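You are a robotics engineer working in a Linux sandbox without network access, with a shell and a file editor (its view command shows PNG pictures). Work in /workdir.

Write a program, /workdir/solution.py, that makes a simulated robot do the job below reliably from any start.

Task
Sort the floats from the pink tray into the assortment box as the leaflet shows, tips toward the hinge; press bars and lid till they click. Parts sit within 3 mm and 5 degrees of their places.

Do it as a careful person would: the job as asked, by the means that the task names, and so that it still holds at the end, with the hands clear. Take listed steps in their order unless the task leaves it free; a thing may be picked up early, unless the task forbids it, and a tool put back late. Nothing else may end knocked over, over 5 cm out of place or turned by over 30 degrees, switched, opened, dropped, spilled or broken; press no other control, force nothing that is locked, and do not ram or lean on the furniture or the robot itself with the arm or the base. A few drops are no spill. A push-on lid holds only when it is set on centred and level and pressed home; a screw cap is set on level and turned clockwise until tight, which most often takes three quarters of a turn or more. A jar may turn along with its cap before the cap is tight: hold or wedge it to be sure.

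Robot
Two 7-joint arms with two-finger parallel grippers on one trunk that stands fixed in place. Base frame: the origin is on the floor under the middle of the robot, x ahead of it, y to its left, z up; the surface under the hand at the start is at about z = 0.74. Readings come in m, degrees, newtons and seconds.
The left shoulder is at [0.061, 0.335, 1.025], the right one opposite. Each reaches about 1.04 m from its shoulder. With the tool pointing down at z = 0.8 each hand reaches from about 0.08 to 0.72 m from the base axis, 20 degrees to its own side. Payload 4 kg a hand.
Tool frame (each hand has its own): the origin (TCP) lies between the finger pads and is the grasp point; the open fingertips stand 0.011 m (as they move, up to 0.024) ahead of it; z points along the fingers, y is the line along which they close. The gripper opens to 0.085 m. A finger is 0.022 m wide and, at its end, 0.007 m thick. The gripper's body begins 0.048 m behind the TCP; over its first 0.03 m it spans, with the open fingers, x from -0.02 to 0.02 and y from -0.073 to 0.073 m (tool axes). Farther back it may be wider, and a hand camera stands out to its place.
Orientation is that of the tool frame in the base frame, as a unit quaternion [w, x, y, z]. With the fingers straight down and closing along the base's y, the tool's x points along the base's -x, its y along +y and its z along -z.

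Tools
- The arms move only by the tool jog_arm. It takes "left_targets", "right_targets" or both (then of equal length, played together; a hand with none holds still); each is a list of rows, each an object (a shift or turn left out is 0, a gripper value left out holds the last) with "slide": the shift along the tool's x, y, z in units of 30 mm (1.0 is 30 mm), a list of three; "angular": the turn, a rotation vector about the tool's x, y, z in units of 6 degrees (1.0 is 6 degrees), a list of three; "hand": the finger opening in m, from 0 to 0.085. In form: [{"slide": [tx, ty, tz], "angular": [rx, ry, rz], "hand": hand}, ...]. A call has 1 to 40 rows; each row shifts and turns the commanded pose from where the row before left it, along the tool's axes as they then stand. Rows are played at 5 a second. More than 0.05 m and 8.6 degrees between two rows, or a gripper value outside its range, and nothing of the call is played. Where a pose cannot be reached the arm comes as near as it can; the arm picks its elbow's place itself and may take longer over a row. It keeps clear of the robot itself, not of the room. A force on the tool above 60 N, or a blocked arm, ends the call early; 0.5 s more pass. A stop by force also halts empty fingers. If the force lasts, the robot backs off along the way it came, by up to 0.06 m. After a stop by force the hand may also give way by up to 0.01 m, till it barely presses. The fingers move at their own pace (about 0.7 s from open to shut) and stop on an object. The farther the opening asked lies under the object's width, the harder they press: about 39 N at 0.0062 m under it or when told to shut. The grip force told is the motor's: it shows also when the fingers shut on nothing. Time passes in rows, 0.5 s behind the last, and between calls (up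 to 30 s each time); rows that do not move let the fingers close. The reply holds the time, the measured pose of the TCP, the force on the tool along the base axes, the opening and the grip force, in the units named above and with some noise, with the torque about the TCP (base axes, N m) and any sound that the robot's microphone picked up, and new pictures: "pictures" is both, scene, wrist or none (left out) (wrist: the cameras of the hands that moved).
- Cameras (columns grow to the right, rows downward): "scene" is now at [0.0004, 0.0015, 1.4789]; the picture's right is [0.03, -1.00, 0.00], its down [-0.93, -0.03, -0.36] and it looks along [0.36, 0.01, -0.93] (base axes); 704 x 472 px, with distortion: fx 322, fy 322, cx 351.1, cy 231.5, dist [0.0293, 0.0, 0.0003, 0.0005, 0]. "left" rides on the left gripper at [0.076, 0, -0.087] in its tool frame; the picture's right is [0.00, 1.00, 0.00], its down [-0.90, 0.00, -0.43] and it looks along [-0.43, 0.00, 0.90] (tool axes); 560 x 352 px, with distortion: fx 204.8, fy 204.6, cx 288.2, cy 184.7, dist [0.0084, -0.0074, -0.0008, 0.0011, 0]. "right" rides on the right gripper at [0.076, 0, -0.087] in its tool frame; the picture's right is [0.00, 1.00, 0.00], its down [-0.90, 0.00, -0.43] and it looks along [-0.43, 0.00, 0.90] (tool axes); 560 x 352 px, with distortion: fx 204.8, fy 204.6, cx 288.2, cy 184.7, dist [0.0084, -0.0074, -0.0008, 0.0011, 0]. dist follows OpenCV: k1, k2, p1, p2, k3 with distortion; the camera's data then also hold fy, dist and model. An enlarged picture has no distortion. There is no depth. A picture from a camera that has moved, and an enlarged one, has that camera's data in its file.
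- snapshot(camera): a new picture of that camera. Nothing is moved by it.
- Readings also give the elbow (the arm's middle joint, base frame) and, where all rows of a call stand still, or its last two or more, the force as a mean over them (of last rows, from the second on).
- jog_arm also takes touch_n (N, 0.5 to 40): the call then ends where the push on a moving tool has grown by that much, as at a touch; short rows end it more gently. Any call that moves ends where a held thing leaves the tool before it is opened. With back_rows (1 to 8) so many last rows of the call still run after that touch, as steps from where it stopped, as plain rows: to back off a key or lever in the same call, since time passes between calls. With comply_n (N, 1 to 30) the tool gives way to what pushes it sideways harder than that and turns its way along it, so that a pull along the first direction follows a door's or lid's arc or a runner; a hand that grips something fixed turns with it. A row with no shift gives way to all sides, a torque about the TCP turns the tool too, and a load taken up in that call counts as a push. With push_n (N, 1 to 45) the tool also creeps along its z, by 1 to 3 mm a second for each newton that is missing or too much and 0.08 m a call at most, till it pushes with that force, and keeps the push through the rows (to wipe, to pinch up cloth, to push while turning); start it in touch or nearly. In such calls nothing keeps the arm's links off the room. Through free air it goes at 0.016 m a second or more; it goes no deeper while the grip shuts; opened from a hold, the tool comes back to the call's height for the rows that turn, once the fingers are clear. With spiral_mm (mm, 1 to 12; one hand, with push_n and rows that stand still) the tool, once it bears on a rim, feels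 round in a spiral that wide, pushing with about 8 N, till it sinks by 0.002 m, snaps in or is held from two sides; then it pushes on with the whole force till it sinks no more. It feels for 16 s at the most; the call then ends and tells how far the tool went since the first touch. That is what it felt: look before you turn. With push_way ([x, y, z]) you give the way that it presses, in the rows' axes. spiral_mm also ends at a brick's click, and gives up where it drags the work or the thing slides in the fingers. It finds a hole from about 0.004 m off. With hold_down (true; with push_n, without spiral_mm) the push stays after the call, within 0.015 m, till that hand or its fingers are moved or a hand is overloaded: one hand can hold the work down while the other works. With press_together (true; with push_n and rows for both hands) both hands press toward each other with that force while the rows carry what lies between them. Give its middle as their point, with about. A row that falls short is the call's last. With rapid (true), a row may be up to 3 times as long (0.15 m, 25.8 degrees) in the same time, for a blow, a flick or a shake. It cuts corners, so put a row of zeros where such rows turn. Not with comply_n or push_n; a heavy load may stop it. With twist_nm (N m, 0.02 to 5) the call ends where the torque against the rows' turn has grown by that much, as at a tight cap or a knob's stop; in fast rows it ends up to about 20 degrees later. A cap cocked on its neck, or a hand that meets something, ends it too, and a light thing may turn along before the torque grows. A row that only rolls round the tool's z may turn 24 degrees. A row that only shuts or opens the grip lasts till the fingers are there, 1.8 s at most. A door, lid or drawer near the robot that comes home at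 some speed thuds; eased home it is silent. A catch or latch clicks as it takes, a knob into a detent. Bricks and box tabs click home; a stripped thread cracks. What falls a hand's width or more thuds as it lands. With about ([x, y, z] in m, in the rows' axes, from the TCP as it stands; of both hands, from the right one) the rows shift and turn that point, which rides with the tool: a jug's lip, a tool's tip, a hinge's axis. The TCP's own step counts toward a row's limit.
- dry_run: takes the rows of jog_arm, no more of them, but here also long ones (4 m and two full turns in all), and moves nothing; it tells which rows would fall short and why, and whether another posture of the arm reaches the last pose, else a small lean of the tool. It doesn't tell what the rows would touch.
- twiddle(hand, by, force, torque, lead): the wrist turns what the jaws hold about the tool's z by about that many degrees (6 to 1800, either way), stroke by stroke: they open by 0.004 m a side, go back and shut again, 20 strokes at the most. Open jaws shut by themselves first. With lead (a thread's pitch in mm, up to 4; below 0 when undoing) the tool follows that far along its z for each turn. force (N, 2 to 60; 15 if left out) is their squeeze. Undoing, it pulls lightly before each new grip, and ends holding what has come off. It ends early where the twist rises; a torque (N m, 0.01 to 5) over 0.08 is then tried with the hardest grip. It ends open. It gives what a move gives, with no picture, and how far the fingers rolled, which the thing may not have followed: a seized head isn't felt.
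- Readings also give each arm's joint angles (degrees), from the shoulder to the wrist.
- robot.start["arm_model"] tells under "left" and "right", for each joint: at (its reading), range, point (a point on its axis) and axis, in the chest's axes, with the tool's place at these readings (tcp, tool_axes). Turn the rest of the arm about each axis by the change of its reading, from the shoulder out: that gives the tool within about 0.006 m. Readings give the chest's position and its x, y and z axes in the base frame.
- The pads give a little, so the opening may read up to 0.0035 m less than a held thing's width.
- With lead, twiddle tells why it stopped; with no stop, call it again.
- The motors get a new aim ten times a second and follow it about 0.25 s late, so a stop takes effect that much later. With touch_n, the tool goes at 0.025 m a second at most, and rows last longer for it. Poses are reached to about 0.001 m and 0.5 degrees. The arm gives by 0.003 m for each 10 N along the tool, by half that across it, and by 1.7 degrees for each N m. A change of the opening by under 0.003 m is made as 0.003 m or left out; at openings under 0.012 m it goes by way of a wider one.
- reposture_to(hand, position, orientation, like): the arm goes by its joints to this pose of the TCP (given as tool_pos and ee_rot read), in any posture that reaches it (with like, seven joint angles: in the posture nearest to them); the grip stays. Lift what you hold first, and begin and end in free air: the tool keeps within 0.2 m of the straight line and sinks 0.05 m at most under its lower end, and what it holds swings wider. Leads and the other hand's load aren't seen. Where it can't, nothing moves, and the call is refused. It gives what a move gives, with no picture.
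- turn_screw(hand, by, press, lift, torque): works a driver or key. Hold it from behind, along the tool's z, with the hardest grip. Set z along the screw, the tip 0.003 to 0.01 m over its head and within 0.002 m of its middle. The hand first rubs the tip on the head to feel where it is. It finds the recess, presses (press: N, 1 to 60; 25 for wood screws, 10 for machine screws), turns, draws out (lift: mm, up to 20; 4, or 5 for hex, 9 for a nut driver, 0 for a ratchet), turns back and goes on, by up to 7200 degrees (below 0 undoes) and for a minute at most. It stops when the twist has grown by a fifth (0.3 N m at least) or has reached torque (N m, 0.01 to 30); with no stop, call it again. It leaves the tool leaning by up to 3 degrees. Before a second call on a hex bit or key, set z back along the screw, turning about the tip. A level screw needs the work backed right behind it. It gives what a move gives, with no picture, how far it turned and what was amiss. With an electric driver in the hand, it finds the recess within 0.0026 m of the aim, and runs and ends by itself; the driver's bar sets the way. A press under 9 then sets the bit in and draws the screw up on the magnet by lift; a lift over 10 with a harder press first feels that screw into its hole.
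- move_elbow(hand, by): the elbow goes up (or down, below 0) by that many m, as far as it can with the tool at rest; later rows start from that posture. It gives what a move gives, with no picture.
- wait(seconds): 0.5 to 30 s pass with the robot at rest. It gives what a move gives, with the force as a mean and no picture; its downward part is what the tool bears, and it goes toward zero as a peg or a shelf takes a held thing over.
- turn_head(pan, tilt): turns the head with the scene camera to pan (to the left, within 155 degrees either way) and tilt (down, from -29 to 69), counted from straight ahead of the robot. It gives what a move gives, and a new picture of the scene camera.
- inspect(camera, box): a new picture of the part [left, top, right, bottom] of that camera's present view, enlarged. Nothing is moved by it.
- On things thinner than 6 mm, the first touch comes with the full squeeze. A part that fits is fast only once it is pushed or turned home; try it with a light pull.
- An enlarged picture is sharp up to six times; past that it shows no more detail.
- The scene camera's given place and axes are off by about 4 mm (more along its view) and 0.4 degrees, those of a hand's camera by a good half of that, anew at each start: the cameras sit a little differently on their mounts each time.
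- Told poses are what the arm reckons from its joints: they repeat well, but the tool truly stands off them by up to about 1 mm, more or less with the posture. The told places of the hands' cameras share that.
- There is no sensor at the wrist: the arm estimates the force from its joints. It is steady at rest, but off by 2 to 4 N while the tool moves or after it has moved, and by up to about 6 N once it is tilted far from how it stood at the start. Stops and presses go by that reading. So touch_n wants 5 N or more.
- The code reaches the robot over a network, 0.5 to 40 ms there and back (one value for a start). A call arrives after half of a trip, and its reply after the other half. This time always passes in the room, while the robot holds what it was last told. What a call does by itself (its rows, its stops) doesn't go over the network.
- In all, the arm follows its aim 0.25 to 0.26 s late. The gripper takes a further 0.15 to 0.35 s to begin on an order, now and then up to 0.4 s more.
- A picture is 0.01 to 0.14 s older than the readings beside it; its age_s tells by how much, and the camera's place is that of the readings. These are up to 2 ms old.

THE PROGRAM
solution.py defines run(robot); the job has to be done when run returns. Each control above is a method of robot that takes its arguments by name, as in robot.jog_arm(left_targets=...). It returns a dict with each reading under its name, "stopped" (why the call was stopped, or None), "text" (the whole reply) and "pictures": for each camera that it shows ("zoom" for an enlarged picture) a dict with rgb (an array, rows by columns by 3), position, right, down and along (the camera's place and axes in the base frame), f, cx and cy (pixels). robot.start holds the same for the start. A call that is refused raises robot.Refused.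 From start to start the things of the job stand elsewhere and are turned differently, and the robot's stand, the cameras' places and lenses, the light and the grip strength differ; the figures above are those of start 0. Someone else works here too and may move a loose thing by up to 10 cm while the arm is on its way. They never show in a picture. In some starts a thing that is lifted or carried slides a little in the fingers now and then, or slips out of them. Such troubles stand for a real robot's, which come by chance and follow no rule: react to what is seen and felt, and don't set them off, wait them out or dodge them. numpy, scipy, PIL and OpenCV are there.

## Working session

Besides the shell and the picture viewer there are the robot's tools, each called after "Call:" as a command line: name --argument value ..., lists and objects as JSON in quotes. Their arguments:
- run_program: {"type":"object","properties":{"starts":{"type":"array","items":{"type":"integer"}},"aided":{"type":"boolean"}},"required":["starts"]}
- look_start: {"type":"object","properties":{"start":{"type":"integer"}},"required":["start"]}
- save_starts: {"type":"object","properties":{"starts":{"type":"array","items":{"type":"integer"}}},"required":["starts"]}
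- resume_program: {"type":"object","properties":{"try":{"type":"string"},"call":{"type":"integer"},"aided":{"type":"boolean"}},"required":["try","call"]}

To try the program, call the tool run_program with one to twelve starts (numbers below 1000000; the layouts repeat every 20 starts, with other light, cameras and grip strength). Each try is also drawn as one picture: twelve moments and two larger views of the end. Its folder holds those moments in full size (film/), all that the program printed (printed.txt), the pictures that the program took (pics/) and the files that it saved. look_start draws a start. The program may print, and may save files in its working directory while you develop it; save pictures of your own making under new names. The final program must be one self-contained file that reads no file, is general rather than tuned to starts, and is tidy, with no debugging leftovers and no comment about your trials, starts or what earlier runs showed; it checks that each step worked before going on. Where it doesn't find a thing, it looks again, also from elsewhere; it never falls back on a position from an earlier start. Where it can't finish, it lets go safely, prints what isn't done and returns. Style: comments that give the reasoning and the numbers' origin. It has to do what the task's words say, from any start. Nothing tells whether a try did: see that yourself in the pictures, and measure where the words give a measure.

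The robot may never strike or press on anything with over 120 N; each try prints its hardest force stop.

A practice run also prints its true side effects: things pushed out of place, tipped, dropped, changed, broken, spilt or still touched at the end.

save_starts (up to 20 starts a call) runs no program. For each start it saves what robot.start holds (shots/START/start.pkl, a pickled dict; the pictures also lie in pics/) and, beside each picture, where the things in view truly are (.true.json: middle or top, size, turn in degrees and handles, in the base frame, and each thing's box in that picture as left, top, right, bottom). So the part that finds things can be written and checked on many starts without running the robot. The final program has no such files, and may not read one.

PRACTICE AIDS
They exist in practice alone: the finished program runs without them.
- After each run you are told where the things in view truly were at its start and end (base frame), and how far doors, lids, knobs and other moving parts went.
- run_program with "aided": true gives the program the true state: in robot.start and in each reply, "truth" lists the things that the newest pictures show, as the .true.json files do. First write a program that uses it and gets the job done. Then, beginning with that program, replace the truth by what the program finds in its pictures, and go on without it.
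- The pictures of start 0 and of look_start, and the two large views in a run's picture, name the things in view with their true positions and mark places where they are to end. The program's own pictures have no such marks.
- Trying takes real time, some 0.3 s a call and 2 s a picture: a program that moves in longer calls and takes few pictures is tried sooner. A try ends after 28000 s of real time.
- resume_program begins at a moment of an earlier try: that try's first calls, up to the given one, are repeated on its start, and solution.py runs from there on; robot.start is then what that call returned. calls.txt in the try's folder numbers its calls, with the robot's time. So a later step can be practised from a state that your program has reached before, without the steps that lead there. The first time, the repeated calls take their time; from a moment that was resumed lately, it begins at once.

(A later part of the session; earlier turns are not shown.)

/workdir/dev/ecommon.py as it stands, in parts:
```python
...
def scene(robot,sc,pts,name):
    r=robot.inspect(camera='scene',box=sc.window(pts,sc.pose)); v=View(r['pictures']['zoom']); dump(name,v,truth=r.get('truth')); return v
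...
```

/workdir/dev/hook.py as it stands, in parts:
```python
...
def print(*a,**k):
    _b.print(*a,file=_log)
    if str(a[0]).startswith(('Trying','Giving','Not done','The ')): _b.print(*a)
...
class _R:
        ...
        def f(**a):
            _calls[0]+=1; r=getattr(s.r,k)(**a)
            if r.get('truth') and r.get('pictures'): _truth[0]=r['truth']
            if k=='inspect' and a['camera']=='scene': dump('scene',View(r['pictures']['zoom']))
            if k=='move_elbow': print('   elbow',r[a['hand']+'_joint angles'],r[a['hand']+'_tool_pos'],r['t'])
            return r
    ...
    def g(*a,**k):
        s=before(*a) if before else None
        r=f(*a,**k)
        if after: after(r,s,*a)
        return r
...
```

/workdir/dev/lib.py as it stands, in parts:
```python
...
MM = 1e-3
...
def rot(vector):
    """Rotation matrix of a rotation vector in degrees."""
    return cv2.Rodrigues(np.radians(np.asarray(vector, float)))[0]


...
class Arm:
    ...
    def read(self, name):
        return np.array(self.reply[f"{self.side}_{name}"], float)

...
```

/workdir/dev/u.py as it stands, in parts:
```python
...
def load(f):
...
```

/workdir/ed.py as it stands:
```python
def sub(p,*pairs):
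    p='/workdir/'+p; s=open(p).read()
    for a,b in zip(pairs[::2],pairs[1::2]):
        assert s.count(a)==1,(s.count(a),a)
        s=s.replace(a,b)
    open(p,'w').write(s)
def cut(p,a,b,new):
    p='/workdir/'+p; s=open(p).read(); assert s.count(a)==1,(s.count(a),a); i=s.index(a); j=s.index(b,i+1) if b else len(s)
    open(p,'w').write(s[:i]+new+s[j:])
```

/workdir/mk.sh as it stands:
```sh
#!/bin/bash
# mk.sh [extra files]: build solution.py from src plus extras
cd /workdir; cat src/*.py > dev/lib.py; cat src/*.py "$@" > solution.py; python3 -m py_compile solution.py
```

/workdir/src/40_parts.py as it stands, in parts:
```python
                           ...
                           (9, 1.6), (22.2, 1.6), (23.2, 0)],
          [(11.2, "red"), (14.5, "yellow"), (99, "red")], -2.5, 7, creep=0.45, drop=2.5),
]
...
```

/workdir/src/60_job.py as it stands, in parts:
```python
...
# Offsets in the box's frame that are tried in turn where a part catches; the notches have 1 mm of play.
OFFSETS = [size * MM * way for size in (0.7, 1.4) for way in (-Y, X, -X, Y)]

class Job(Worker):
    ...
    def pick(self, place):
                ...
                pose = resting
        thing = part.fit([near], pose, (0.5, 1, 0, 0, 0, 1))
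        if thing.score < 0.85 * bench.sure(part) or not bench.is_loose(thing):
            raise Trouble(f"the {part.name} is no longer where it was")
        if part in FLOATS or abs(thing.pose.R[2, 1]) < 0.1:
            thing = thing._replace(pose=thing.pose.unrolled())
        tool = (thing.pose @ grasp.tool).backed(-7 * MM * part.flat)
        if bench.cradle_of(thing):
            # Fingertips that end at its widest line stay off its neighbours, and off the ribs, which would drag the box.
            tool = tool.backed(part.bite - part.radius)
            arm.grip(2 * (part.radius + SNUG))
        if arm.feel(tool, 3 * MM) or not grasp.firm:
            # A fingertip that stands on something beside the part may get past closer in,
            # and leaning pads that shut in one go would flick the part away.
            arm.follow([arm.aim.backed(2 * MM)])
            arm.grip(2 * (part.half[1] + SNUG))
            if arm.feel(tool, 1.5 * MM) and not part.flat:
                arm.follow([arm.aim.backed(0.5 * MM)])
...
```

```bash
cd /workdir && cat > dm.py <<'E'
import sys,re,glob,numpy as np
for r in sorted(sum([glob.glob('runs/'+a+'*') for a in sys.argv[1:]],[])):
    t=open(r+'/log.txt').read()
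    for p in re.split(r'^(?===)',t,flags=re.M)[1:]:
        h=p.split('\n')[0].split()
        if h[1]!='install' or h[4]!='divider' or '- insert' not in p: continue
        ins=p.split('- insert')[-1].split('put_back')[0]
        if 'load (' not in ins: continue
        b=re.findall(r'fit_box box \((\S+) (\S+) \S+\|\S+ \S+ (\S+)\) (\S+) (.*)',ins)[-1]; yaw=np.radians(float(b[2])); R=np.array([[np.cos(yaw),np.sin(yaw)],[-np.sin(yaw),np.cos(yaw)]])
        q=[np.array(m.split(),float) for m in re.findall(r"touch_n': 6\} t\d+ \[(.*?)\] y\S+ w\S+ g[1-9]\d",ins)]
        q=[a for a in q if np.hypot(*(a-q[0])[:2])<5]
        if len(q)>3: print(r[5:],h[3],b[3],re.sub(' +',' ',b[4]),re.search(r'change (.*)',ins).group(1),'\n    ',' '.join('(%.1f %.1f %.0f)'%(*(R@(a-q[1])[:2]),a[2]-742.8) for a in q[1:]))
E
python3 dm.py 031 026
```

```text
026_start0 long 3.82 err [ 2.7 -0.3 -14.2] -0 (0.3 -0.1 -0.0|0.0 0.1 -0.3) 
     (0.0 0.0 56) (-0.7 -1.4 45) (-0.7 -1.0 47) (-0.0 -0.5 47) (-1.2 -0.7 46) (-0.4 0.2 46) (-0.5 -1.9 46) (0.8 -1.0 46) (-1.6 -0.9 46) (-1.3 0.6 46)
026_start13 long 3.89 err [ 0. 1.5 -14.2] -0 (-0.4 -0.0 0.0|0.0 -0.0 -0.1) 
     (0.0 0.0 68) (-0.6 -0.7 68) (0.5 -0.1 64) (-0.2 -1.2 63) (0.5 -0.7 63) (-1.0 -0.9 54) (-0.7 -1.6 41)
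026_start16 short 4.00 err [ 1.4 0.1 -14.2] -0 (0.2 -0.0 -0.0|-0.0 -0.0 -0.1) 
     (0.0 0.0 53) (-0.6 -0.9 53) (0.4 -0.9 40)
026_start4 long 3.12 err [ 0.6 -0.6 -14.2] -0 (-1.0 -0.0 -0.0|0.0 0.0 -0.2) 
     (0.0 0.0 61) (1.2 -0.5 61) (0.4 -0.1 61) (-0.7 1.0 61) (0.4 0.4 60) (0.3 -1.1 61) (2.2 -0.1 61) (-0.4 0.6 60) (0.0 2.7 58)
026_start4 short 4.00 err [ 0.3 -0.4 -14.2] 0 (0.3 -0.3 0.1|0.0 0.5 0.2) 
     (0.0 0.0 52) (-0.9 -0.9 52) (0.8 0.3 40)
026_start6 long 2.25 err [ 0.4 0.5 -14.2] -0 (-0.0 -0.1 -0.0|0.0 0.1 -0.1) 
     (0.0 0.0 47) (-1.2 -1.0 47) (-0.0 -1.4 47) (-2.0 -1.5 47) (-0.6 -0.5 38)
026_start6 short 4.00 err [ 0.2 0.2 -14.2] 1 (0.2 0.0 0.1|-0.0 0.5 0.0) 
     (0.0 0.0 67) (0.2 -0.6 67) (0.4 0.1 53) (1.0 -0.9 40)
031_start103 short 4.00 err [ 0.4 -0.1 -14.2] 0 (0.1 -0.2 -0.0|0.0 0.1 -0.4) 
     (0.0 0.0 51) (-0.2 -0.8 51) (1.2 0.5 51) (-1.0 0.3 51) (0.3 1.7 51) (0.1 -1.4 51) (1.1 -0.1 51) (-2.2 0.2 51) (0.3 1.8 51)
031_start110 short 3.81 err [ -0.5 1.5 -14.2] -0 (0.1 -0.1 0.0|0.0 0.2 -0.4) 
     (0.0 0.0 53) (0.3 -1.8 53) (0.0 0.0 53) (-1.1 -0.5 53) (0.4 0.0 53) (-0.4 -2.0 53) (2.0 -0.9 40)
031_start113 short 4.00 err [ 0.5 1.3 -14.2] -0 (-0.1 0.0 0.0|0.0 0.2 0.1) 
     (0.0 0.0 52) (1.0 -1.3 52) (1.1 -0.2 52) (0.0 -0.2 52) (1.1 0.3 52) (1.2 -1.9 52) (1.8 -0.9 39)
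031_start114 long 2.25 err [ 1.5 -0.6 -14.2] 0 (-0.1 -0.1 -0.0|0.0 0.1 -0.1) 
     (0.0 0.0 69) (-0.7 -0.4 47) (-0.3 -1.4 39)
031_start118 long 2.25 err [ 0.4 -0.8 -14.2] -0 (-0.4 -0.1 -0.0|0.0 0.0 -0.1) 
     (0.0 0.0 61) (1.2 -1.0 61) (1.2 0.3 61) (0.3 0.3 61) (1.3 1.7 61) (0.8 -0.8 61) (2.3 0.2 61) (-0.3 0.6 41)
031_start118 short 4.00 err [ 0.5 -0.1 -14.2] -0 (-0.1 0.1 0.0|-0.0 -0.1 0.1) 
     (0.0 0.0 52) (0.4 -0.9 52) (0.5 -0.1 39)
```

```bash
cd /workdir; python3 - <<'E'
import json,glob,re,pickle,numpy as np
d=json.load(open(glob.glob('shots/0/pics/*scene.true.json')[0]))
d=d if isinstance(d,list) else d.get('things',d)
for q in d:
    if 'float' not in q['name']: print(q['name'],q.get('size'))
for r in sorted(glob.glob('runs/02[56]*')+glob.glob('runs/031*')):
    try: e=pickle.load(open(r+'/end.pkl','rb'))
    except: continue
    g=lambda n:[q for q in e if n in q['name']][0]
    try: b,l,s=g('box'),g('long'),g('short')
    except: continue
    y=np.radians(b['yaw']); R=np.array([[np.cos(y),np.sin(y)],[-np.sin(y),np.cos(y)]]); f=lambda q:(R@(np.array(q['centre'])-b['centre'])[:2]*1000).round(1)
    t=open(r+'/log.txt').read(); p=[p for p in re.split(r'^(?===)',t,flags=re.M) if p.startswith('== install 0')][-1]
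    m=re.findall(r"touch_n': 6\} t\d+ \[(.*?)\] y(\S+) w\S+ g[1-9]\d",p)[-1]
    print(r[5:],f(l),f(s),'cam side',round(np.cos(np.radians(float(m[1]))-y)))
E
```

```text
assortment box [0.237, 0.178, 0.034]
long divider [0.229, 0.003, 0.027]
short divider [0.169, 0.003, 0.027]
keeper bar [0.1, 0.012, 0.012]
026_start0 [0. 0.] [0. 0.] cam side -1
026_start1 [-0.9  1.1] [0.1 1. ] cam side 1
026_start11 [1.  0.1] [  57.9 -111.2] cam side 0
026_start13 [1. 1.] [-0.  1.] cam side 1
026_start15 [-0.3  1. ] [-0.3  1. ] cam side -1
026_start16 [0.1 1. ] [0.1 1. ] cam side 1
026_start19 [1.2 0.7] [0.3 1. ] cam side 1
026_start2 [0.2 1. ] [0.2 1. ] cam side 1
026_start23 [-0.9  1.1] [0.1 1. ] cam side 1
026_start4 [1. 1.] [1. 1.] cam side 1
026_start6 [-0.1  1. ] [-0.1  1. ] cam side 1
026_start7 [0. 0.] [-0.9  1.1] cam side 1
031_start102 [-0.8  1.1] [-0.8  1.1] cam side 1
031_start103 [-1.   0.1] [-1.   0.1] cam side 1
031_start106 [0. 0.] [-0.1  1. ] cam side 1
031_start107 [0. 0.] [0.1 1. ] cam side 1
031_start110 [1.  0.1] [-0.1  1. ] cam side 1
031_start111 [1.1 0.9] [1.1 0.9] cam side 1
031_start113 [0. 0.] [-0.  1.] cam side 1
031_start114 [-1.  0.] [-1.  0.] cam side 1
031_start118 [0. 1.] [0. 1.] cam side 1
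031_start119 [-1.   0.3] [0. 0.] cam side -1
```

```bash
cd /workdir && cat > e.py <<'E'
from ed import *
sub('src/60_job.py','''OFFSETS = [size * MM * way for size in (0.7, 1.4) for way in (-Y, X, -X, Y)]''',
'''OFFSETS = [rot(turn * Z) @ (-size * MM * Y)
           for size, first in ((0.7, 0), (1, 45), (1.4, 0)) for turn in range(first, 360, 90)]''',
'''            # Fingertips that end at its widest line stay off its neighbours, and off the ribs, which would drag the box.
''','''            # Fingertips that end at its widest line stay off its neighbours and off the cradle's ribs.
''')
sub('src/40_parts.py','creep=0.45','creep=0.4')
E
python3 e.py; ./mk.sh dev/hook.py
```

```text
(no output)
```

Call:
run_program --starts '[100,101,104,105,108,109,112,115,116,117]' --aided true

```text
start 100: the program ran to its end; ended at 1182 s after 669 calls; force stops 0; side effects: none; picture: runs/033_start100/film.png
truly, at the start (base frame, m): assortment box middle [0.377, 0.094, 0.757], turned -88.0 degrees; big wooden float middle [0.523, 0.282, 0.751], turned -7.0 degrees; big wooden float middle [0.523, 0.393, 0.751], turned 13.0 degrees; big wooden float middle [0.351, 0.282, 0.751], turned -169.0 degrees; big pink float middle [0.523, 0.338, 0.75], turned 170.0 degrees; big pink float middle [0.523, 0.447, 0.75], turned -7.0 degrees; big pink float middle [0.351, 0.338, 0.75], turned 7.0 degrees; big lime float middle [0.438, 0.447, 0.751], turned 177.0 degrees; big lime float middle [0.352, 0.392, 0.751], turned 178.0 degrees; big lime float middle [0.35, 0.448, 0.751], turned -16.0 degrees; big orange float middle [0.435, 0.393, 0.753], turned -3.0 degrees; big orange float middle [0.435, 0.283, 0.753], turned -13.0 degrees; big orange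 float middle [0.435, 0.337, 0.753], turned 14.0 degrees; long divider middle [0.422, -0.095, 0.761], turned 0.0 degrees; short divider middle [0.422, -0.135, 0.761], turned 0.0 degrees; keeper bar middle [0.4, -0.334, 0.746], turned -176.0 degrees
truly, at the end (base frame, m): assortment box middle [0.383, 0.106, 0.757], turned -90.0 degrees; big wooden float middle [0.421, 0.165, 0.75], turned 0.0 degrees; big wooden float middle [0.421, 0.196, 0.75], turned 0.0 degrees; big wooden float middle [0.422, 0.133, 0.75], turned 1.0 degrees; big pink float middle [0.42, 0.079, 0.749], turned 0.0 degrees; big pink float middle [0.42, 0.048, 0.749], turned 1.0 degrees; big pink float middle [0.42, 0.016, 0.749], turned 1.0 degrees; big lime float middle [0.339, 0.195, 0.75], turned 2.0 degrees; big lime float middle [0.337, 0.132, 0.75], turned 1.0 degrees; big lime float middle [0.337, 0.163, 0.75], turned 0.0 degrees; big orange float middle [0.34, 0.079, 0.752], turned 2.0 degrees; big orange float middle [0.34, 0.048, 0.752], turned 2.0 degrees; big orange float middle [0.34, 0.017, 0.752], turned 5.0 degrees; long divider middle [0.383, 0.106, 0.756], turned 91.0 degrees; short divider middle [0.383, 0.106, 0.756], turned 0.0 degrees; keeper bar middle [0.357, 0.164, 0.763], turned 90.0 degrees
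Trying again: the keeper bar is no longer where it was.
The box is filled and shut.

start 101: the program ran to its end; ended at 1665 s after 863 calls; force stops 0; side effects: none; picture: runs/033_start101/film.png
truly, at the start (base frame, m): assortment box middle [0.488, 0.04, 0.757], turned -82.0 degrees; big wooden float middle [0.623, 0.232, 0.751], turned -7.0 degrees; big wooden float middle [0.623, 0.343, 0.751], turned 13.0 degrees; big wooden float middle [0.451, 0.232, 0.751], turned -169.0 degrees; big pink float middle [0.623, 0.288, 0.75], turned 170.0 degrees; big pink float middle [0.623, 0.397, 0.75], turned -7.0 degrees; big pink float middle [0.451, 0.288, 0.75], turned 7.0 degrees; big lime float middle [0.538, 0.397, 0.751], turned 177.0 degrees; big lime float middle [0.452, 0.342, 0.751], turned 178.0 degrees; big lime float middle [0.45, 0.398, 0.751], turned -16.0 degrees; big orange float middle [0.535, 0.343, 0.753], turned -3.0 degrees; big orange float middle [0.535, 0.233, 0.753], turned -13.0 degrees; big orange float middle [0.535, 0.287, 0.753], turned 14.0 degrees; long divider middle [0.518, -0.147, 0.761], turned 1.0 degrees; short divider middle [0.519, -0.187, 0.761], turned 1.0 degrees; keeper bar middle [0.454, -0.248, 0.754], turned 1.0 degrees
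truly, at the end (base frame, m): assortment box middle [0.492, 0.044, 0.757], turned -83.0 degrees; big wooden float middle [0.526, 0.076, 0.75], turned 7.0 degrees; big wooden float middle [0.518, 0.138, 0.75], turned 7.0 degrees; big wooden float middle [0.523, 0.107, 0.75], turned 8.0 degrees; big pink float middle [0.533, 0.022, 0.749], turned 7.0 degrees; big pink float middle [0.537, -0.009, 0.749], turned 9.0 degrees; big pink float middle [0.541, -0.04, 0.749], turned 8.0 degrees; big lime float middle [0.44, 0.096, 0.75], turned 9.0 degrees; big lime float middle [0.445, 0.065, 0.75], turned 10.0 degrees; big lime float middle [0.437, 0.127, 0.75], turned 8.0 degrees; big orange float middle [0.455, 0.012, 0.752], turned 4.0 degrees; big orange float middle [0.462, -0.051, 0.752], turned 4.0 degrees; big orange float middle [0.458, -0.019, 0.752], turned 8.0 degrees; long divider middle [0.493, 0.044, 0.756], turned 97.0 degrees; short divider middle [0.493, 0.044, 0.756], turned 7.0 degrees; keeper bar middle [0.46, 0.099, 0.763], turned -83.0 degrees
Trying again: the fingers have not caught the orange float.
Trying again: the fingers have not caught the orange float.
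Trying again: the fingers have not caught the orange float.
Trying again: the fingers have not caught the orange float.
Trying again: there was no room to take the orange float.
Trying again: the fingers have not caught the orange float.
Trying again: there was no room to take the orange float.
The box is filled and shut.

start 104: the program ran to its end; ended at 1098 s after 666 calls; force stops 0; side effects: none; picture: runs/033_start104/film.png
truly, at the start (base frame, m): assortment box middle [0.483, 0.02, 0.757], turned -94.0 degrees; big wooden float middle [0.623, 0.233, 0.751], turned -7.0 degrees; big wooden float middle [0.623, 0.343, 0.751], turned 13.0 degrees; big wooden float middle [0.45, 0.233, 0.751], turned -169.0 degrees; big pink float middle [0.623, 0.288, 0.75], turned 170.0 degrees; big pink float middle [0.623, 0.398, 0.75], turned -7.0 degrees; big pink float middle [0.451, 0.288, 0.75], turned 7.0 degrees; big lime float middle [0.538, 0.398, 0.751], turned 177.0 degrees; big lime float middle [0.452, 0.343, 0.751], turned 178.0 degrees; big lime float middle [0.45, 0.398, 0.751], turned -16.0 degrees; big orange float middle [0.545, 0.341, 0.753], turned -26.0 degrees; big orange float middle [0.535, 0.233, 0.753], turned -13.0 degrees; big orange float middle [0.535, 0.287, 0.753], turned 14.0 degrees; long divider middle [0.522, -0.145, 0.761], turned 0.0 degrees; short divider middle [0.522, -0.185, 0.761], turned 0.0 degrees; keeper bar middle [0.424, -0.3, 0.754], turned -94.0 degrees
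truly, at the end (base frame, m): assortment box middle [0.488, 0.021, 0.757], turned -94.0 degrees; big wooden float middle [0.529, 0.046, 0.75], turned -3.0 degrees; big wooden float middle [0.534, 0.109, 0.75], turned -4.0 degrees; big wooden float middle [0.532, 0.078, 0.75], turned -5.0 degrees; big pink float middle [0.524, -0.008, 0.749], turned -3.0 degrees; big pink float middle [0.523, -0.04, 0.749], turned -4.0 degrees; big pink float middle [0.52, -0.071, 0.749], turned -3.0 degrees; big lime float middle [0.45, 0.081, 0.75], turned -4.0 degrees; big lime float middle [0.447, 0.051, 0.75], turned -2.0 degrees; big lime float middle [0.452, 0.114, 0.75], turned -2.0 degrees; big orange float middle [0.44, -0.066, 0.752], turned -5.0 degrees; big orange float middle [0.445, -0.003, 0.752], turned -5.0 degrees; big orange float middle [0.443, -0.035, 0.752], turned -6.0 degrees; long divider middle [0.489, 0.022, 0.756], turned 86.0 degrees; short divider middle [0.489, 0.022, 0.756], turned -4.0 degrees; keeper bar middle [0.547, -0.041, 0.763], turned -94.0 degrees
Trying again: the keeper bar is no longer where it was.
Trying again: the right arm does not reach [ 0.7 -0.   0.9].
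Trying again: the right arm does not reach [ 0.7 -0.   0.9].
Trying again: the right arm does not reach [ 0.7 -0.   0.9].
Trying again: the right arm does not reach [ 0.7 -0.   0.9].
Trying again: the right arm does not reach [ 0.7 -0.   0.9].
Trying again: the right arm does not reach [ 0.7 -0.   0.9].
Trying again: the right arm does not reach [ 0.7 -0.   0.9].
Trying again: the right arm does not reach [ 0.7 -0.   0.9].
Trying again: the right arm does not reach [ 0.7 -0.   0.9].
Trying again: the right arm does not reach [ 0.7 -0.   0.9].
Giving up: a step keeps failing.
Not done: lid

start 105: the program ran to its end; ended at 925 s after 533 calls; force stops 0; side effects: none; picture: runs/033_start105/film.png
truly, at the start (base frame, m): assortment box middle [0.433, 0.043, 0.757], turned -91.0 degrees; big wooden float middle [0.572, 0.233, 0.751], turned -5.0 degrees; big wooden float middle [0.569, 0.343, 0.751], turned 14.0 degrees; big wooden float middle [0.399, 0.228, 0.751], turned -168.0 degrees; big pink float middle [0.57, 0.288, 0.75], turned 172.0 degrees; big pink float middle [0.568, 0.398, 0.75], turned -5.0 degrees; big pink float middle [0.399, 0.284, 0.75], turned 8.0 degrees; big lime float middle [0.482, 0.396, 0.751], turned 179.0 degrees; big lime float middle [0.398, 0.339, 0.751], turned 179.0 degrees; big lime float middle [0.395, 0.394, 0.751], turned -14.0 degrees; big orange float middle [0.481, 0.341, 0.753], turned -2.0 degrees; big orange float middle [0.484, 0.231, 0.753], turned -11.0 degrees; big orange float middle [0.483, 0.285, 0.753], turned 16.0 degrees; long divider middle [0.472, -0.145, 0.761], turned 0.0 degrees; short divider middle [0.472, -0.185, 0.761], turned 0.0 degrees; keeper bar middle [0.528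, -0.423, 0.746], turned -1.0 degrees
truly, at the end (base frame, m): assortment box middle [0.436, 0.045, 0.757], turned -91.0 degrees; big wooden float middle [0.475, 0.071, 0.75], turned 1.0 degrees; big wooden float middle [0.476, 0.135, 0.75], turned 1.0 degrees; big wooden float middle [0.476, 0.103, 0.75], turned 1.0 degrees; big pink float middle [0.475, 0.017, 0.749], turned 0.0 degrees; big pink float middle [0.473, -0.015, 0.749], turned -1.0 degrees; big pink float middle [0.473, -0.046, 0.749], turned -1.0 degrees; big lime float middle [0.394, 0.135, 0.75], turned 0.0 degrees; big lime float middle [0.393, 0.072, 0.75], turned -2.0 degrees; big lime float middle [0.395, 0.104, 0.75], turned -1.0 degrees; big orange float middle [0.393, 0.019, 0.752], turned -2.0 degrees; big orange float middle [0.393, -0.013, 0.752], turned -1.0 degrees; big orange float middle [0.394, -0.044, 0.752], turned -1.0 degrees; long divider middle [0.437, 0.045, 0.756], turned 89.0 degrees; short divider middle [0.437, 0.045, 0.756], turned -1.0 degrees; keeper bar middle [0.498, -0.014, 0.763], turned 89.0 degrees
Trying again: the keeper bar is no longer where it was.
The box is filled and shut.

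start 108: the program ran to its end; ended at 980 s after 593 calls; force stops 0; side effects: none; picture: runs/033_start108/film.png
truly, at the start (base frame, m): assortment box middle [0.419, -0.03, 0.757], turned -91.0 degrees; big wooden float middle [0.563, 0.177, 0.751], turned -10.0 degrees; big wooden float middle [0.569, 0.287, 0.751], turned 9.0 degrees; big wooden float middle [0.39, 0.187, 0.751], turned -173.0 degrees; big pink float middle [0.565, 0.232, 0.75], turned 167.0 degrees; big pink float middle [0.572, 0.342, 0.75], turned -10.0 degrees; big pink float middle [0.394, 0.242, 0.75], turned 4.0 degrees; big lime float middle [0.487, 0.347, 0.751], turned 174.0 degrees; big lime float middle [0.398, 0.297, 0.751], turned 174.0 degrees; big lime float middle [0.4, 0.352, 0.751], turned -19.0 degrees; big orange float middle [0.481, 0.292, 0.753], turned -6.0 degrees; big orange float middle [0.475, 0.182, 0.753], turned -16.0 degrees; big orange float middle [0.481, 0.246, 0.753], turned -136.0 degrees; long divider middle [0.472, -0.195, 0.761], turned 0.0 degrees; short divider middle [0.472, -0.235, 0.761], turned 0.0 degrees; keeper bar middle [0.348, -0.262, 0.754], turned -84.0 degrees
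truly, at the end (base frame, m): assortment box middle [0.424, -0.032, 0.757], turned -91.0 degrees; big wooden float middle [0.463, -0.006, 0.75], turned 1.0 degrees; big wooden float middle [0.464, 0.057, 0.75], turned 0.0 degrees; big wooden float middle [0.464, 0.026, 0.75], turned -1.0 degrees; big pink float middle [0.461, -0.06, 0.749], turned -1.0 degrees; big pink float middle [0.462, -0.122, 0.749], turned -1.0 degrees; big pink float middle [0.462, -0.091, 0.749], turned -1.0 degrees; big lime float middle [0.382, 0.026, 0.75], turned 0.0 degrees; big lime float middle [0.38, -0.005, 0.75], turned -1.0 degrees; big lime float middle [0.381, 0.058, 0.75], turned 0.0 degrees; big orange float middle [0.382, -0.058, 0.752], turned -1.0 degrees; big orange float middle [0.381, -0.089, 0.752], turned -2.0 degrees; big orange float middle [0.381, -0.121, 0.752], turned -3.0 degrees; long divider middle [0.425, -0.031, 0.756], turned -91.0 degrees; short divider middle [0.425, -0.032, 0.756], turned -1.0 degrees; keeper bar middle [0.398, -0.09, 0.763], turned -91.0 degrees
Trying again: the short divider is not down in its slots.
The box is filled and shut.

start 109: the program ran to its end; ended at 1031 s after 593 calls; force stops 0; side effects: none; picture: runs/033_start109/film.png
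truly, at the start (base frame, m): assortment box middle [0.477, 0.037, 0.757], turned -87.0 degrees; big wooden float middle [0.614, 0.231, 0.751], turned -8.0 degrees; big wooden float middle [0.616, 0.341, 0.751], turned 12.0 degrees; big wooden float middle [0.441, 0.234, 0.751], turned -170.0 degrees; big pink float middle [0.614, 0.286, 0.75], turned 169.0 degrees; big pink float middle [0.617, 0.396, 0.75], turned -8.0 degrees; big pink float middle [0.443, 0.289, 0.75], turned 6.0 degrees; big lime float middle [0.531, 0.398, 0.751], turned 176.0 degrees; big lime float middle [0.444, 0.344, 0.751], turned 177.0 degrees; big lime float middle [0.444, 0.399, 0.751], turned -17.0 degrees; big orange float middle [0.528, 0.343, 0.753], turned -4.0 degrees; big orange float middle [0.526, 0.233, 0.753], turned -14.0 degrees; big orange float middle [0.527, 0.287, 0.753], turned 13.0 degrees; long divider middle [0.521, -0.14, 0.761], turned 0.0 degrees; short divider middle [0.521, -0.18, 0.761], turned 0.0 degrees; keeper bar middle [0.493, -0.371, 0.746], turned 108.0 degrees
truly, at the end (base frame, m): assortment box middle [0.484, 0.039, 0.757], turned -86.0 degrees; big wooden float middle [0.52, 0.099, 0.75], turned 3.0 degrees; big wooden float middle [0.517, 0.131, 0.75], turned 4.0 degrees; big wooden float middle [0.521, 0.068, 0.75], turned 3.0 degrees; big pink float middle [0.523, 0.014, 0.749], turned 4.0 degrees; big pink float middle [0.524, -0.017, 0.749], turned 4.0 degrees; big pink float middle [0.527, -0.049, 0.749], turned 4.0 degrees; big lime float middle [0.437, 0.064, 0.75], turned 8.0 degrees; big lime float middle [0.436, 0.094, 0.75], turned 4.0 degrees; big lime float middle [0.435, 0.126, 0.75], turned 4.0 degrees; big orange float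 middle [0.443, 0.01, 0.752], turned 3.0 degrees; big orange float middle [0.446, -0.053, 0.752], turned 1.0 degrees; big orange float middle [0.444, -0.022, 0.752], turned 1.0 degrees; long divider middle [0.484, 0.039, 0.756], turned -86.0 degrees; short divider middle [0.485, 0.04, 0.756], turned 4.0 degrees; keeper bar middle [0.55, -0.016, 0.763], turned 94.0 degrees
The box is filled and shut.

start 112: the program ran to its end; ended at 988 s after 588 calls; force stops 0; side effects: none; picture: runs/033_start112/film.png
truly, at the start (base frame, m): assortment box middle [0.453, -0.001, 0.757], turned -88.0 degrees; big wooden float middle [0.573, 0.183, 0.751], turned -7.0 degrees; big wooden float middle [0.573, 0.293, 0.751], turned 13.0 degrees; big wooden float middle [0.4, 0.183, 0.751], turned -169.0 degrees; big pink float middle [0.573, 0.238, 0.75], turned 170.0 degrees; big pink float middle [0.573, 0.348, 0.75], turned -7.0 degrees; big pink float middle [0.401, 0.238, 0.75], turned 7.0 degrees; big lime float middle [0.488, 0.348, 0.751], turned 177.0 degrees; big lime float middle [0.402, 0.293, 0.751], turned 178.0 degrees; big lime float middle [0.4, 0.348, 0.751], turned -16.0 degrees; big orange float middle [0.485, 0.293, 0.753], turned -3.0 degrees; big orange float middle [0.485, 0.183, 0.753], turned -13.0 degrees; big orange float middle [0.485, 0.237, 0.753], turned 14.0 degrees; long divider middle [0.472, -0.195, 0.761], turned 0.0 degrees; short divider middle [0.472, -0.235, 0.761], turned 0.0 degrees; keeper bar middle [0.459, -0.415, 0.746], turned -163.0 degrees
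truly, at the end (base frame, m): assortment box middle [0.458, 0.0, 0.757], turned -87.0 degrees; big wooden float middle [0.495, 0.028, 0.75], turned 4.0 degrees; big wooden float middle [0.492, 0.092, 0.75], turned 3.0 degrees; big wooden float middle [0.495, 0.059, 0.75], turned 2.0 degrees; big pink float middle [0.497, -0.026, 0.749], turned 2.0 degrees; big pink float middle [0.499, -0.056, 0.749], turned 3.0 degrees; big pink float middle [0.5, -0.088, 0.749], turned 2.0 degrees; big lime float middle [0.411, 0.056, 0.75], turned 4.0 degrees; big lime float middle [0.413, 0.024, 0.75], turned 3.0 degrees; big lime float middle [0.41, 0.088, 0.75], turned 2.0 degrees; big orange float middle [0.416, -0.028, 0.752], turned 4.0 degrees; big orange float middle [0.419, -0.091, 0.752], turned 2.0 degrees; big orange float middle [0.418, -0.06, 0.752], turned 3.0 degrees; long divider middle [0.459, 0.0, 0.756], turned 93.0 degrees; short divider middle [0.459, 0.0, 0.756], turned 3.0 degrees; keeper bar middle [0.518, 0.061, 0.763], turned 93.0 degrees
The box is filled and shut.

start 115: the program ran to its end; ended at 1000 s after 589 calls; force stops 0; side effects: none; picture: runs/033_start115/film.png
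truly, at the start (base frame, m): assortment box middle [0.536, -0.013, 0.757], turned -17.0 degrees; big wooden float middle [0.623, 0.182, 0.751], turned -7.0 degrees; big wooden float middle [0.623, 0.293, 0.751], turned 13.0 degrees; big wooden float middle [0.451, 0.182, 0.751], turned -169.0 degrees; big pink float middle [0.623, 0.238, 0.75], turned 170.0 degrees; big pink float middle [0.623, 0.347, 0.75], turned -7.0 degrees; big pink float middle [0.451, 0.238, 0.75], turned 7.0 degrees; big lime float middle [0.538, 0.347, 0.751], turned 177.0 degrees; big lime float middle [0.452, 0.292, 0.751], turned 178.0 degrees; big lime float middle [0.45, 0.348, 0.751], turned -16.0 degrees; big orange float middle [0.504, 0.286, 0.753], turned 85.0 degrees; big orange float middle [0.535, 0.183, 0.753], turned -13.0 degrees; big orange float middle [0.535, 0.237, 0.753], turned 14.0 degrees; long divider middle [0.522, -0.195, 0.761], turned 0.0 degrees; short divider middle [0.522, -0.235, 0.761], turned 0.0 degrees; keeper bar middle [0.528, -0.392, 0.75], turned -161.0 degrees
truly, at the end (base frame, m): assortment box middle [0.544, -0.008, 0.757], turned -17.0 degrees; big wooden float middle [0.53, 0.037, 0.75], turned 73.0 degrees; big wooden float middle [0.469, 0.055, 0.75], turned 73.0 degrees; big wooden float middle [0.5, 0.046, 0.75], turned 74.0 degrees; big pink float middle [0.58, 0.02, 0.749], turned 72.0 degrees; big pink float middle [0.61, 0.01, 0.749], turned 73.0 degrees; big pink float middle [0.641, 0.0, 0.749], turned 72.0 degrees; big lime float middle [0.476, -0.032, 0.75], turned 72.0 degrees; big lime float middle [0.505, -0.043, 0.75], turned 74.0 degrees; big lime float middle [0.445, -0.022, 0.75], turned 73.0 degrees; big orange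 float middle [0.557, -0.057, 0.752], turned 74.0 degrees; big orange float middle [0.615, -0.075, 0.752], turned 74.0 degrees; big orange float middle [0.586, -0.066, 0.752], turned 75.0 degrees; long divider middle [0.543, -0.007, 0.756], turned 163.0 degrees; short divider middle [0.544, -0.007, 0.756], turned 73.0 degrees; keeper bar middle [0.48, -0.014, 0.763], turned 163.0 degrees
The box is filled and shut.

start 116: the program ran to its end; ended at 994 s after 578 calls; force stops 0; side effects: none; picture: runs/033_start116/film.png
truly, at the start (base frame, m): assortment box middle [0.43, 0.029, 0.757], turned -83.0 degrees; big wooden float middle [0.573, 0.232, 0.751], turned -7.0 degrees; big wooden float middle [0.573, 0.343, 0.751], turned 13.0 degrees; big wooden float middle [0.401, 0.232, 0.751], turned -169.0 degrees; big pink float middle [0.573, 0.288, 0.75], turned 170.0 degrees; big pink float middle [0.573, 0.397, 0.75], turned -7.0 degrees; big pink float middle [0.401, 0.288, 0.75], turned 7.0 degrees; big lime float middle [0.488, 0.397, 0.751], turned 177.0 degrees; big lime float middle [0.402, 0.342, 0.751], turned 178.0 degrees; big lime float middle [0.4, 0.398, 0.751], turned -16.0 degrees; big orange float middle [0.501, 0.339, 0.753], turned -106.0 degrees; big orange float middle [0.485, 0.233, 0.753], turned -13.0 degrees; big orange float middle [0.485, 0.287, 0.753], turned 14.0 degrees; long divider middle [0.472, -0.145, 0.761], turned 0.0 degrees; short divider middle [0.472, -0.185, 0.761], turned 0.0 degrees; keeper bar middle [0.449, -0.35, 0.746], turned -169.0 degrees
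truly, at the end (base frame, m): assortment box middle [0.436, 0.032, 0.757], turned -83.0 degrees; big wooden float middle [0.468, 0.093, 0.75], turned 6.0 degrees; big wooden float middle [0.463, 0.125, 0.75], turned 6.0 degrees; big wooden float middle [0.472, 0.063, 0.75], turned 7.0 degrees; big pink float middle [0.476, 0.01, 0.749], turned 7.0 degrees; big pink float middle [0.48, -0.022, 0.749], turned 7.0 degrees; big pink float middle [0.483, -0.053, 0.749], turned 7.0 degrees; big lime float middle [0.381, 0.116, 0.75], turned 7.0 degrees; big lime float middle [0.389, 0.054, 0.75], turned 7.0 degrees; big lime float middle [0.385, 0.085, 0.75], turned 7.0 degrees; big orange float middle [0.404, -0.062, 0.752], turned 7.0 degrees; big orange float middle [0.398, 0.0, 0.752], turned 4.0 degrees; big orange float middle [0.399, -0.03, 0.752], turned 6.0 degrees; long divider middle [0.436, 0.032, 0.756], turned 97.0 degrees; short divider middle [0.436, 0.032, 0.756], turned 7.0 degrees; keeper bar middle [0.504, -0.019, 0.763], turned -83.0 degrees
The box is filled and shut.

start 117: the program ran to its end; ended at 958 s after 576 calls; force stops 0; side effects: none; picture: runs/033_start117/film.png
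truly, at the start (base frame, m): assortment box middle [0.451, 0.044, 0.757], turned -87.0 degrees; big wooden float middle [0.573, 0.232, 0.751], turned -7.0 degrees; big wooden float middle [0.573, 0.343, 0.751], turned 13.0 degrees; big wooden float middle [0.401, 0.232, 0.751], turned -169.0 degrees; big pink float middle [0.573, 0.288, 0.75], turned 170.0 degrees; big pink float middle [0.573, 0.397, 0.75], turned -7.0 degrees; big pink float middle [0.401, 0.288, 0.75], turned 7.0 degrees; big lime float middle [0.488, 0.397, 0.751], turned 177.0 degrees; big lime float middle [0.402, 0.342, 0.751], turned 178.0 degrees; big lime float middle [0.4, 0.398, 0.751], turned -16.0 degrees; big orange float middle [0.485, 0.343, 0.753], turned -3.0 degrees; big orange float middle [0.485, 0.233, 0.753], turned -13.0 degrees; big orange float middle [0.485, 0.287, 0.753], turned 14.0 degrees; long divider middle [0.472, -0.145, 0.761], turned 0.0 degrees; short divider middle [0.472, -0.185, 0.761], turned 0.0 degrees; keeper bar middle [0.377, -0.424, 0.746], turned 83.0 degrees
truly, at the end (base frame, m): assortment box middle [0.453, 0.044, 0.757], turned -87.0 degrees; big wooden float middle [0.49, 0.105, 0.75], turned 3.0 degrees; big wooden float middle [0.487, 0.136, 0.75], turned 3.0 degrees; big wooden float middle [0.492, 0.074, 0.75], turned 2.0 degrees; big pink float middle [0.493, 0.019, 0.749], turned 2.0 degrees; big pink float middle [0.495, -0.011, 0.749], turned 3.0 degrees; big pink float middle [0.495, -0.042, 0.749], turned 2.0 degrees; big lime float middle [0.407, 0.101, 0.75], turned 3.0 degrees; big lime float middle [0.409, 0.07, 0.75], turned 3.0 degrees; big lime float middle [0.404, 0.133, 0.75], turned 4.0 degrees; big orange float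 middle [0.411, 0.016, 0.752], turned 1.0 degrees; big orange float middle [0.414, -0.015, 0.752], turned 2.0 degrees; big orange float middle [0.415, -0.047, 0.752], turned 1.0 degrees; long divider middle [0.454, 0.044, 0.756], turned -87.0 degrees; short divider middle [0.455, 0.044, 0.756], turned 3.0 degrees; keeper bar middle [0.518, -0.011, 0.763], turned 93.0 degrees
The box is filled and shut.
```

```bash
cd /workdir; python3 sm.py 033; awk '/== close_lid/{p++} p>=1&&p<3' runs/033_start104/log.txt | cut -c1-150 | head -32; grep -B12 -m1 "== close_lid" runs/033_start104/log.txt | grep jog | cut -c1-130
```

```text
033_start100 0 1 2D 3 4 5 6 7 8 9 10 11 12 13 11 14[box4mm,-0.1] 15 16[box2mm,0.2] 17! 17 12 17s clo retD
033_start101 0 1 2D 3 4 5 6 7 8 9 10 10 11 12 13! 13! 13s! 13s! 13s! 13s! 13s! 13s 14[box3mm,-0.2] 15 16:t3 17[box3mm,-0.1] clo retD
033_start104 0 1 2 3 4 5 6 7 8 9 10 11 12 13 14[box3mm,0.0] 15! 15 16 17s clo! clo! clo! clo! clo! clo! clo! clo! clo! clo!
033_start105 0 1:t3 2 3 4 5 6 7 8 9 10{slid 2.4 p-0.3} 11 12 13 14! 14[box2mm,0.0] 15 16 17s clo ret
033_start108 0 1! 1 2 3 4 4 5 6 7 8 9 10 11 12 13 14 15 16 17 clo ret
033_start109 0 1:t3 2D 3 4 5 6 7 8 9 10 10 11 12 13 14[box1mm,0.7] 15 13 16 17 11 clo retD
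033_start112 0 1 2D 3 4 5 6 7 8 9 9 10 11 12 13 14 15 16 17 clo retD
033_start115 0 1:t3 2D 3 4 5 6 7 8 9 10 11 12 13 14[box3mm,0.2] 15 16[box3mm,0.0] 17[box2mm,0.0] clo retD
033_start116 0 1 2D 3 4 5 6 7 8 9 10 11 12 13 12 14[box3mm,-0.1] 15 16 17 clo retD
033_start117 0 1:t7 2D 3 4 5 6 7[box2mm,0.2] 8{slid 3.3 p-0.0} 9 10 11 12 13 14 15 16 17 clo retD
== close_lid #547 real 1056
   elbow [22.3, 43.5, -16.6, 76.9, 13.2, 61.6, 135.8] [0.5344, -0.0411, 0.8725] 904.0
   jog#549 r 4  t905 [538.7  18.1 872.6] y177 w0.0 g28 F [-0.7 -0.7 -0.3] j [ 28  48 -16 131]  
  view v104_view_box
  fit_box box (489.2 21.1 742.8|-0.0 -0.0 -93.7) 2.00 err [  1.2   0.1 -14.2] 0
   jog#551 r 4  t907 [538.9  18.6 970.6] y177 w0.0 g28 F [-0.4 -0.1 -0.5] j [ 28  43 -16 133]  
   jog#552 r 15  t910 [624.7 -14.7 969.6] y-133 w49.5 g0 F [-1.3  0.7  0.1] j [ 13  68 -87 175]  
   jog#553 r 7  t910 [626.3 -15.5 969.2] y-132 w49.5 g0 F [-1.8  0.1 -0.9] j [ 13  71 -98 175]  
   jog#554 r 7  t911 [626.  -15.  968.8] y-132 w49.5 g0 F [-1.   0.3 -0.3] j [  14   73 -106  175]  
   jog#555 r 7  t912 [626.9 -17.3 967.7] y-132 w49.5 g0 F [-0.9  0.3  0.6] j [  14   74 -110  175]  
Trying again: the right arm does not reach [ 0.7 -0.   0.9].
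== close_lid #555 real 1065
   elbow [13.8, 72.4, -101.9, 36.7, 88.5, 111.2, 175.4] [0.6267, -0.0165, 0.9676] 913.4
   jog#557 r 4  t914 [626.5 -18.2 973.7] y-132 w49.5 g0 F [-0.2 -0.1 -1.4] j [  13   71 -102  175]  
   jog#559 r 18  t924 [541.3  17.3 871.9] y176 w49.5 g0 F [-0.7 -0.6  0.8] j [ 25  49 -22 128]  
   jog#560 r 2  t924 [541.4  17.1 872.2] y176 w49.5 g0 F [-0.6 -0.6  0.9] j [ 25  48 -22 128]  
   jog#561 r 2  t925 [539.5  18.  872. ] y176 w49.5 g0 F [-1.  -0.7 -0.2] j [ 26  48 -20 128]  
  view v105_view_box
  fit_box box (489.4 20.8 742.8|-0.0 -0.0 -93.6) 1.81 err [  1.4  -0.2 -14.2] 0
   jog#563 r 4  t927 [538.8  18.8 970.5] y176 w49.5 g0 F [-0.6 -0.6  0.3] j [ 26  44 -22 130]  
   jog#564 r 16  t930 [625.4 -16.2 970.4] y-133 w49.5 g0 F [-0.5 -1.   0. ] j [ 13  67 -83 175]  
   jog#565 r 7  t931 [627.  -16.9 969.2] y-132 w49.5 g0 F [-0.3  0.9  0.6] j [ 13  71 -99 175]  
   jog#566 r 7  t932 [627.1 -17.  969. ] y-132 w49.5 g0 F [-0.3  0.4 -0.6] j [  14   73 -106  175]  
   jog#567 r 7  t933 [628.1 -18.5 967.8] y-132 w49.5 g0 F [-0.9  1.  -0.4] j [  14   74 -110  175]  
Trying again: the right arm does not reach [ 0.7 -0.   0.9].
   jog#545 r 2  t899 [458.7 -36.7 824.7] y87 w0.0 g28 F [-0.8 -0.6  0.4] j [ 26  40 -16  39]  
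   jog#546 r 14  t902 [534.4 -40.9 872.2] y177 w0.0 g28 F [-1.   0.7 -0.2] j [ 11  48 -40 122]  
```

```bash
cd /workdir && awk '/== install 13/{p++} p>=1&&p<3' runs/033_start101/log.txt | grep -v "seen . [wpl]\|chk [wpl]\|fit_box" | cut -c1-140 | head -44;  awk '/== install 13/{p++} p>=3&&p<9' runs/033_start101/log.txt | grep "grasp\|drag\|Trying\|fit pick" | cut -c1-150 | head -24
```

```text
== install 13 orange float #399 real 752
   jog#400 l 34  t682 [523.5 238.8 882.7] y63 w18.4 g0 F [ 0.4 -1.9 -1.3] j [ 43  39  51 -43]  
   jog#401 l 2  t683 [523.5 238.8 882.8] y63 w18.4 g0 F [ 0.4 -1.9 -1.3] j [ 43  39  51 -43]  
   jog#402 l 2  t684 [524.5 238.9 881.6] y63 w18.4 g0 F [-0.8 -1.5 -0.3] j [ 43  39  51 -43]  
  view v079_peer
   seen + orange float (524.5 238.2 751.8|-2.0 -6.8 -26.4) 0.93 err [-0.5 -0.8 -1.2] -0
  grasp ('(-4.9 2.2 21.2|0.6 -172.8 9.1)', 20, True, 7.7)
   elbow [21.6, 32.4, 15.9, 95.7, -10.2, 53.3, -65.2] [0.5245, 0.2388, 0.8812] 686.2
   jog#405 l 15  t690 [520.5 247.5 806.3] y154 w18.4 g0 F [-1.6 -0.4 -0.9] j [  27   43   33 -129]  
   jog#406 l 1  t690 [520.5 247.3 806.7] y154 w18.4 g0 F [-1.6 -0.5 -0.9] j [  27   42   33 -129]  
  view v080_pick
  fit pick orange float (525.0 238.6 753.8|-2.2 -7.4 -26.5) 0.93 d (0.5 0.5 2.0|0.0 -0.6 -0.0) err [-0.  -0.4  0.8] -0
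  fit pick orange float (525.3 238.2 752.9|-1.6 -6.9 -26.4) 0.90 d (0.5 -0.2 0.0|0.0 -0.0 0.1) err [ 0.3 -0.8 -0.1] -0
   jog#408 l 12 {'touch_n': 6} t694 [520.3 244.1 777.9] y154 w18.4 g0 F [-1.  -1.2  0.4] j [  26   45   31 -128] stopped in row 12 (left han
   jog#409 l 1  t694 [520.2 244.4 780. ] y154 w18.4 g0 F [-1.7 -1.6 -1. ] j [  27   45   32 -128]  
   jog#410 l 1  t695 [520.3 244.5 779.9] y154 w18.4 g0 F [-1.7 -1.6 -1. ] j [  27   45   32 -128]  
   jog#411 l 5 {'touch_n': 6} t697 [519.9 244.  777.8] y154 w18.4 g0 F [-0.4  1.  -1. ] j [  26   45   31 -128] stopped in row 5 (left hand)
   jog#412 l 1  t698 [520.  244.  777.8] y154 w18.4 g0 F [-0.3  1.  -1.1] j [  26   45   31 -128]  
   jog#413 l 1  t699 [520.7 243.7 779.2] y154 w14.8 g10 F [-0.9 -0.3  0.7] j [  26   45   31 -128]  
   jog#414 l 1  t700 [520.7 243.7 779.2] y154 w14.8 g10 F [-0.9 -0.3  0.7] j [  26   45   31 -128]  
   jog#415 l 1  t701 [519.3 243.8 778. ] y154 w19.2 g0 F [-0.6 -1.8 -1.8] j [  26   45   31 -128]  
   jog#416 l 5  t702 [521.7 247.1 813.7] y154 w19.2 g0 F [-0.8 -1.6 -2.1] j [  27   42   34 -130]  
Trying again: the fingers have not caught the orange float.
== install 13 orange float #416 real 783
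 - check_box 13 orange float #416 real 783
   elbow [16.4, 39.5, 15.6, 98.6, -21.1, 47.3, -143.0] [0.5212, 0.2472, 0.8129] 703.7
   jog#418 l 40  t712 [545.   18.  865.8] y-136 w19.2 g0 F [-2.1 -0.7 -1.3] j [  8  56 -53  74]  
   jog#419 l 7  t714 [547.5 -11.  872.2] y-172 w19.2 g0 F [-2.  -0.3 -1.2] j [ 10  60 -60 107]  
  view v081_view_box
   chk orange float (0.5 0.2 0.0|0.0 -0.0 -1.9) 0.89 true (0.9 -0.7 0.3|-0.2 7.0 -2.9)
   chk orange float (-0.7 0.8 0.0|-0.0 -0.0 -2.7) 0.88 true (0.6 -0.5 0.3|-0.1 7.0 -1.9)
   chk orange float (-0.0 -0.0 0.0|0.0 -0.0 0.0) 0.00 true (0.6 31.0 0.3|-0.1 7.0 -1.9)
   seen - orange float (450.8 8.3 751.9|0.4 -7.0 5.9) 0.89 err [ 0.8  0.3 -0.1] 1
   seen - orange float (453.8 -22.6 751.9|0.4 -7.0 5.3) 0.88 err [-0.2  0.4 -0.1] -1
   seen - orange float (486.3 -17.1 751.8|-5.5 -5.6 -91.0) 0.51 err [32.3  5.9 -0.2] 83
   seen - orange float (569.5 -6.9 751.7|6.1 -5.4 107.3) 0.48 err [115.5  16.1  -0.3] -79
   seen - short divider (488.9 42.8 751.4|-0.3 0.1 -172.0) 0.79 err [-0.1  1.8 -4.6] -0
   seen - keeper bar* (404.5 84.6 754.3|1.5 4.3 98.3) 0.62 err [-49.5 332.6   0.3] -83
   seen - keeper bar* (560.9 -70.9 747.6|-8.5 -5.3 9.0) 0.58 err [106.9 177.1  -6.4] 8
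   seen - keeper bar* (563.9 106.1 751.7|-2.7 -0.3 97.4) 0.49 err [109.9 354.1  -2.3] -84
   elbow [25.0, 49.1, -20.7, 66.5, 16.8, 67.3, 126.3] [0.5475, -0.0108, 0.8722] 721.1
   jog#422 l 5  t723 [531.2 104.9 872.9] y-172 w19.2 g0 F [-0.3 -1.4 -1.8] j [ 13  40 -21 133]  
  view v082_view_box
   seen - orange float (450.4 8.0 751.8|-0.3 -7.0 5.0) 0.91 err [ 0.4 -0.  -0.2] 0
  grasp ('(-1.4 -0.0 21.3|-0.0 -173.0 -0.0)', 20, True, np.float64(33.2))
  fit pick orange float (525.9 239.3 753.4|-2.4 -7.0 -33.0) 0.94 d (0.3 0.4 1.6|-0.0 -0.3 -0.0) err [-0.1 -0.7  0.4] -0
  fit pick orange float (526.2 239.0 752.8|-2.0 -6.8 -32.9) 0.94 d (0.3 -0.1 0.0|0.0 -0.0 0.0) err [ 0.2 -1.  -0.2] 0
Trying again: the fingers have not caught the orange float.
  grasp ('(-1.4 -0.0 21.3|-0.0 -173.0 -0.0)', 23, True, np.float64(48.9))
  fit pick orange float (526.1 237.5 754.0|-1.8 -7.5 -32.7) 0.95 d (0.5 -0.7 2.1|-0.0 -0.6 -0.3) err [ 0.1 -0.5  1. ] 0
  fit pick orange float (526.5 237.2 752.9|-2.0 -6.8 -32.7) 0.93 d (0.5 -0.0 -0.0|0.0 0.0 -0.0) err [ 0.5 -0.8 -0.1] 0
Trying again: the fingers have not caught the orange float.
  grasp None
 - drag   #541 real 1149
  dragplan ('(526.1 236.9 784.3|158.1 86.0 0.0)', array([ 6.5, 10.1,  0. ]))
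Trying again: there was no room to take the orange float.
  grasp ('(-29.2 8.6 21.8|149.2 14.7 51.4)', 29, False, np.float64(47.0))
  fit pick orange float (531.2 243.7 753.1|-1.9 -7.2 -29.9) 0.94 d (0.0 -0.5 1.3|0.0 -0.4 -0.1) err [ 0.2 -0.3  0.1] 0
  fit pick orange float (531.0 243.6 752.8|-1.8 -6.8 -29.7) 0.95 d (-0.1 -0.2 0.0|-0.0 -0.0 0.2) err [ 0.  -0.4 -0.2] 0
Trying again: the fingers have not caught the orange float.
  grasp None
 - drag   #614 real 1359
  dragplan ('(528.5 240.2 784.2|157.8 86.6 0.0)', array([13.4, 21.1,  0. ]))
Trying again: there was no room to take the orange float.
  grasp ('(-1.4 -0.0 21.3|-0.0 -173.0 -0.0)', 29, True, np.float64(30.0))
  fit pick orange float (533.5 247.4 753.7|-1.5 -7.6 -25.7) 0.97 d (0.4 -0.6 1.9|-0.0 -0.7 -0.1) err [-0.5 -0.6  0.7] -1
  fit pick orange float (534.0 247.2 752.9|-1.6 -6.9 -25.6) 0.97 d (0.5 0.1 -0.0|0.0 -0.0 0.1) err [-0.  -0.8 -0.1] -1
  grasp ('(0.0 0.0 23.3|180.0 0.0 0.0)', 24, True, np.float64(0.0))
```

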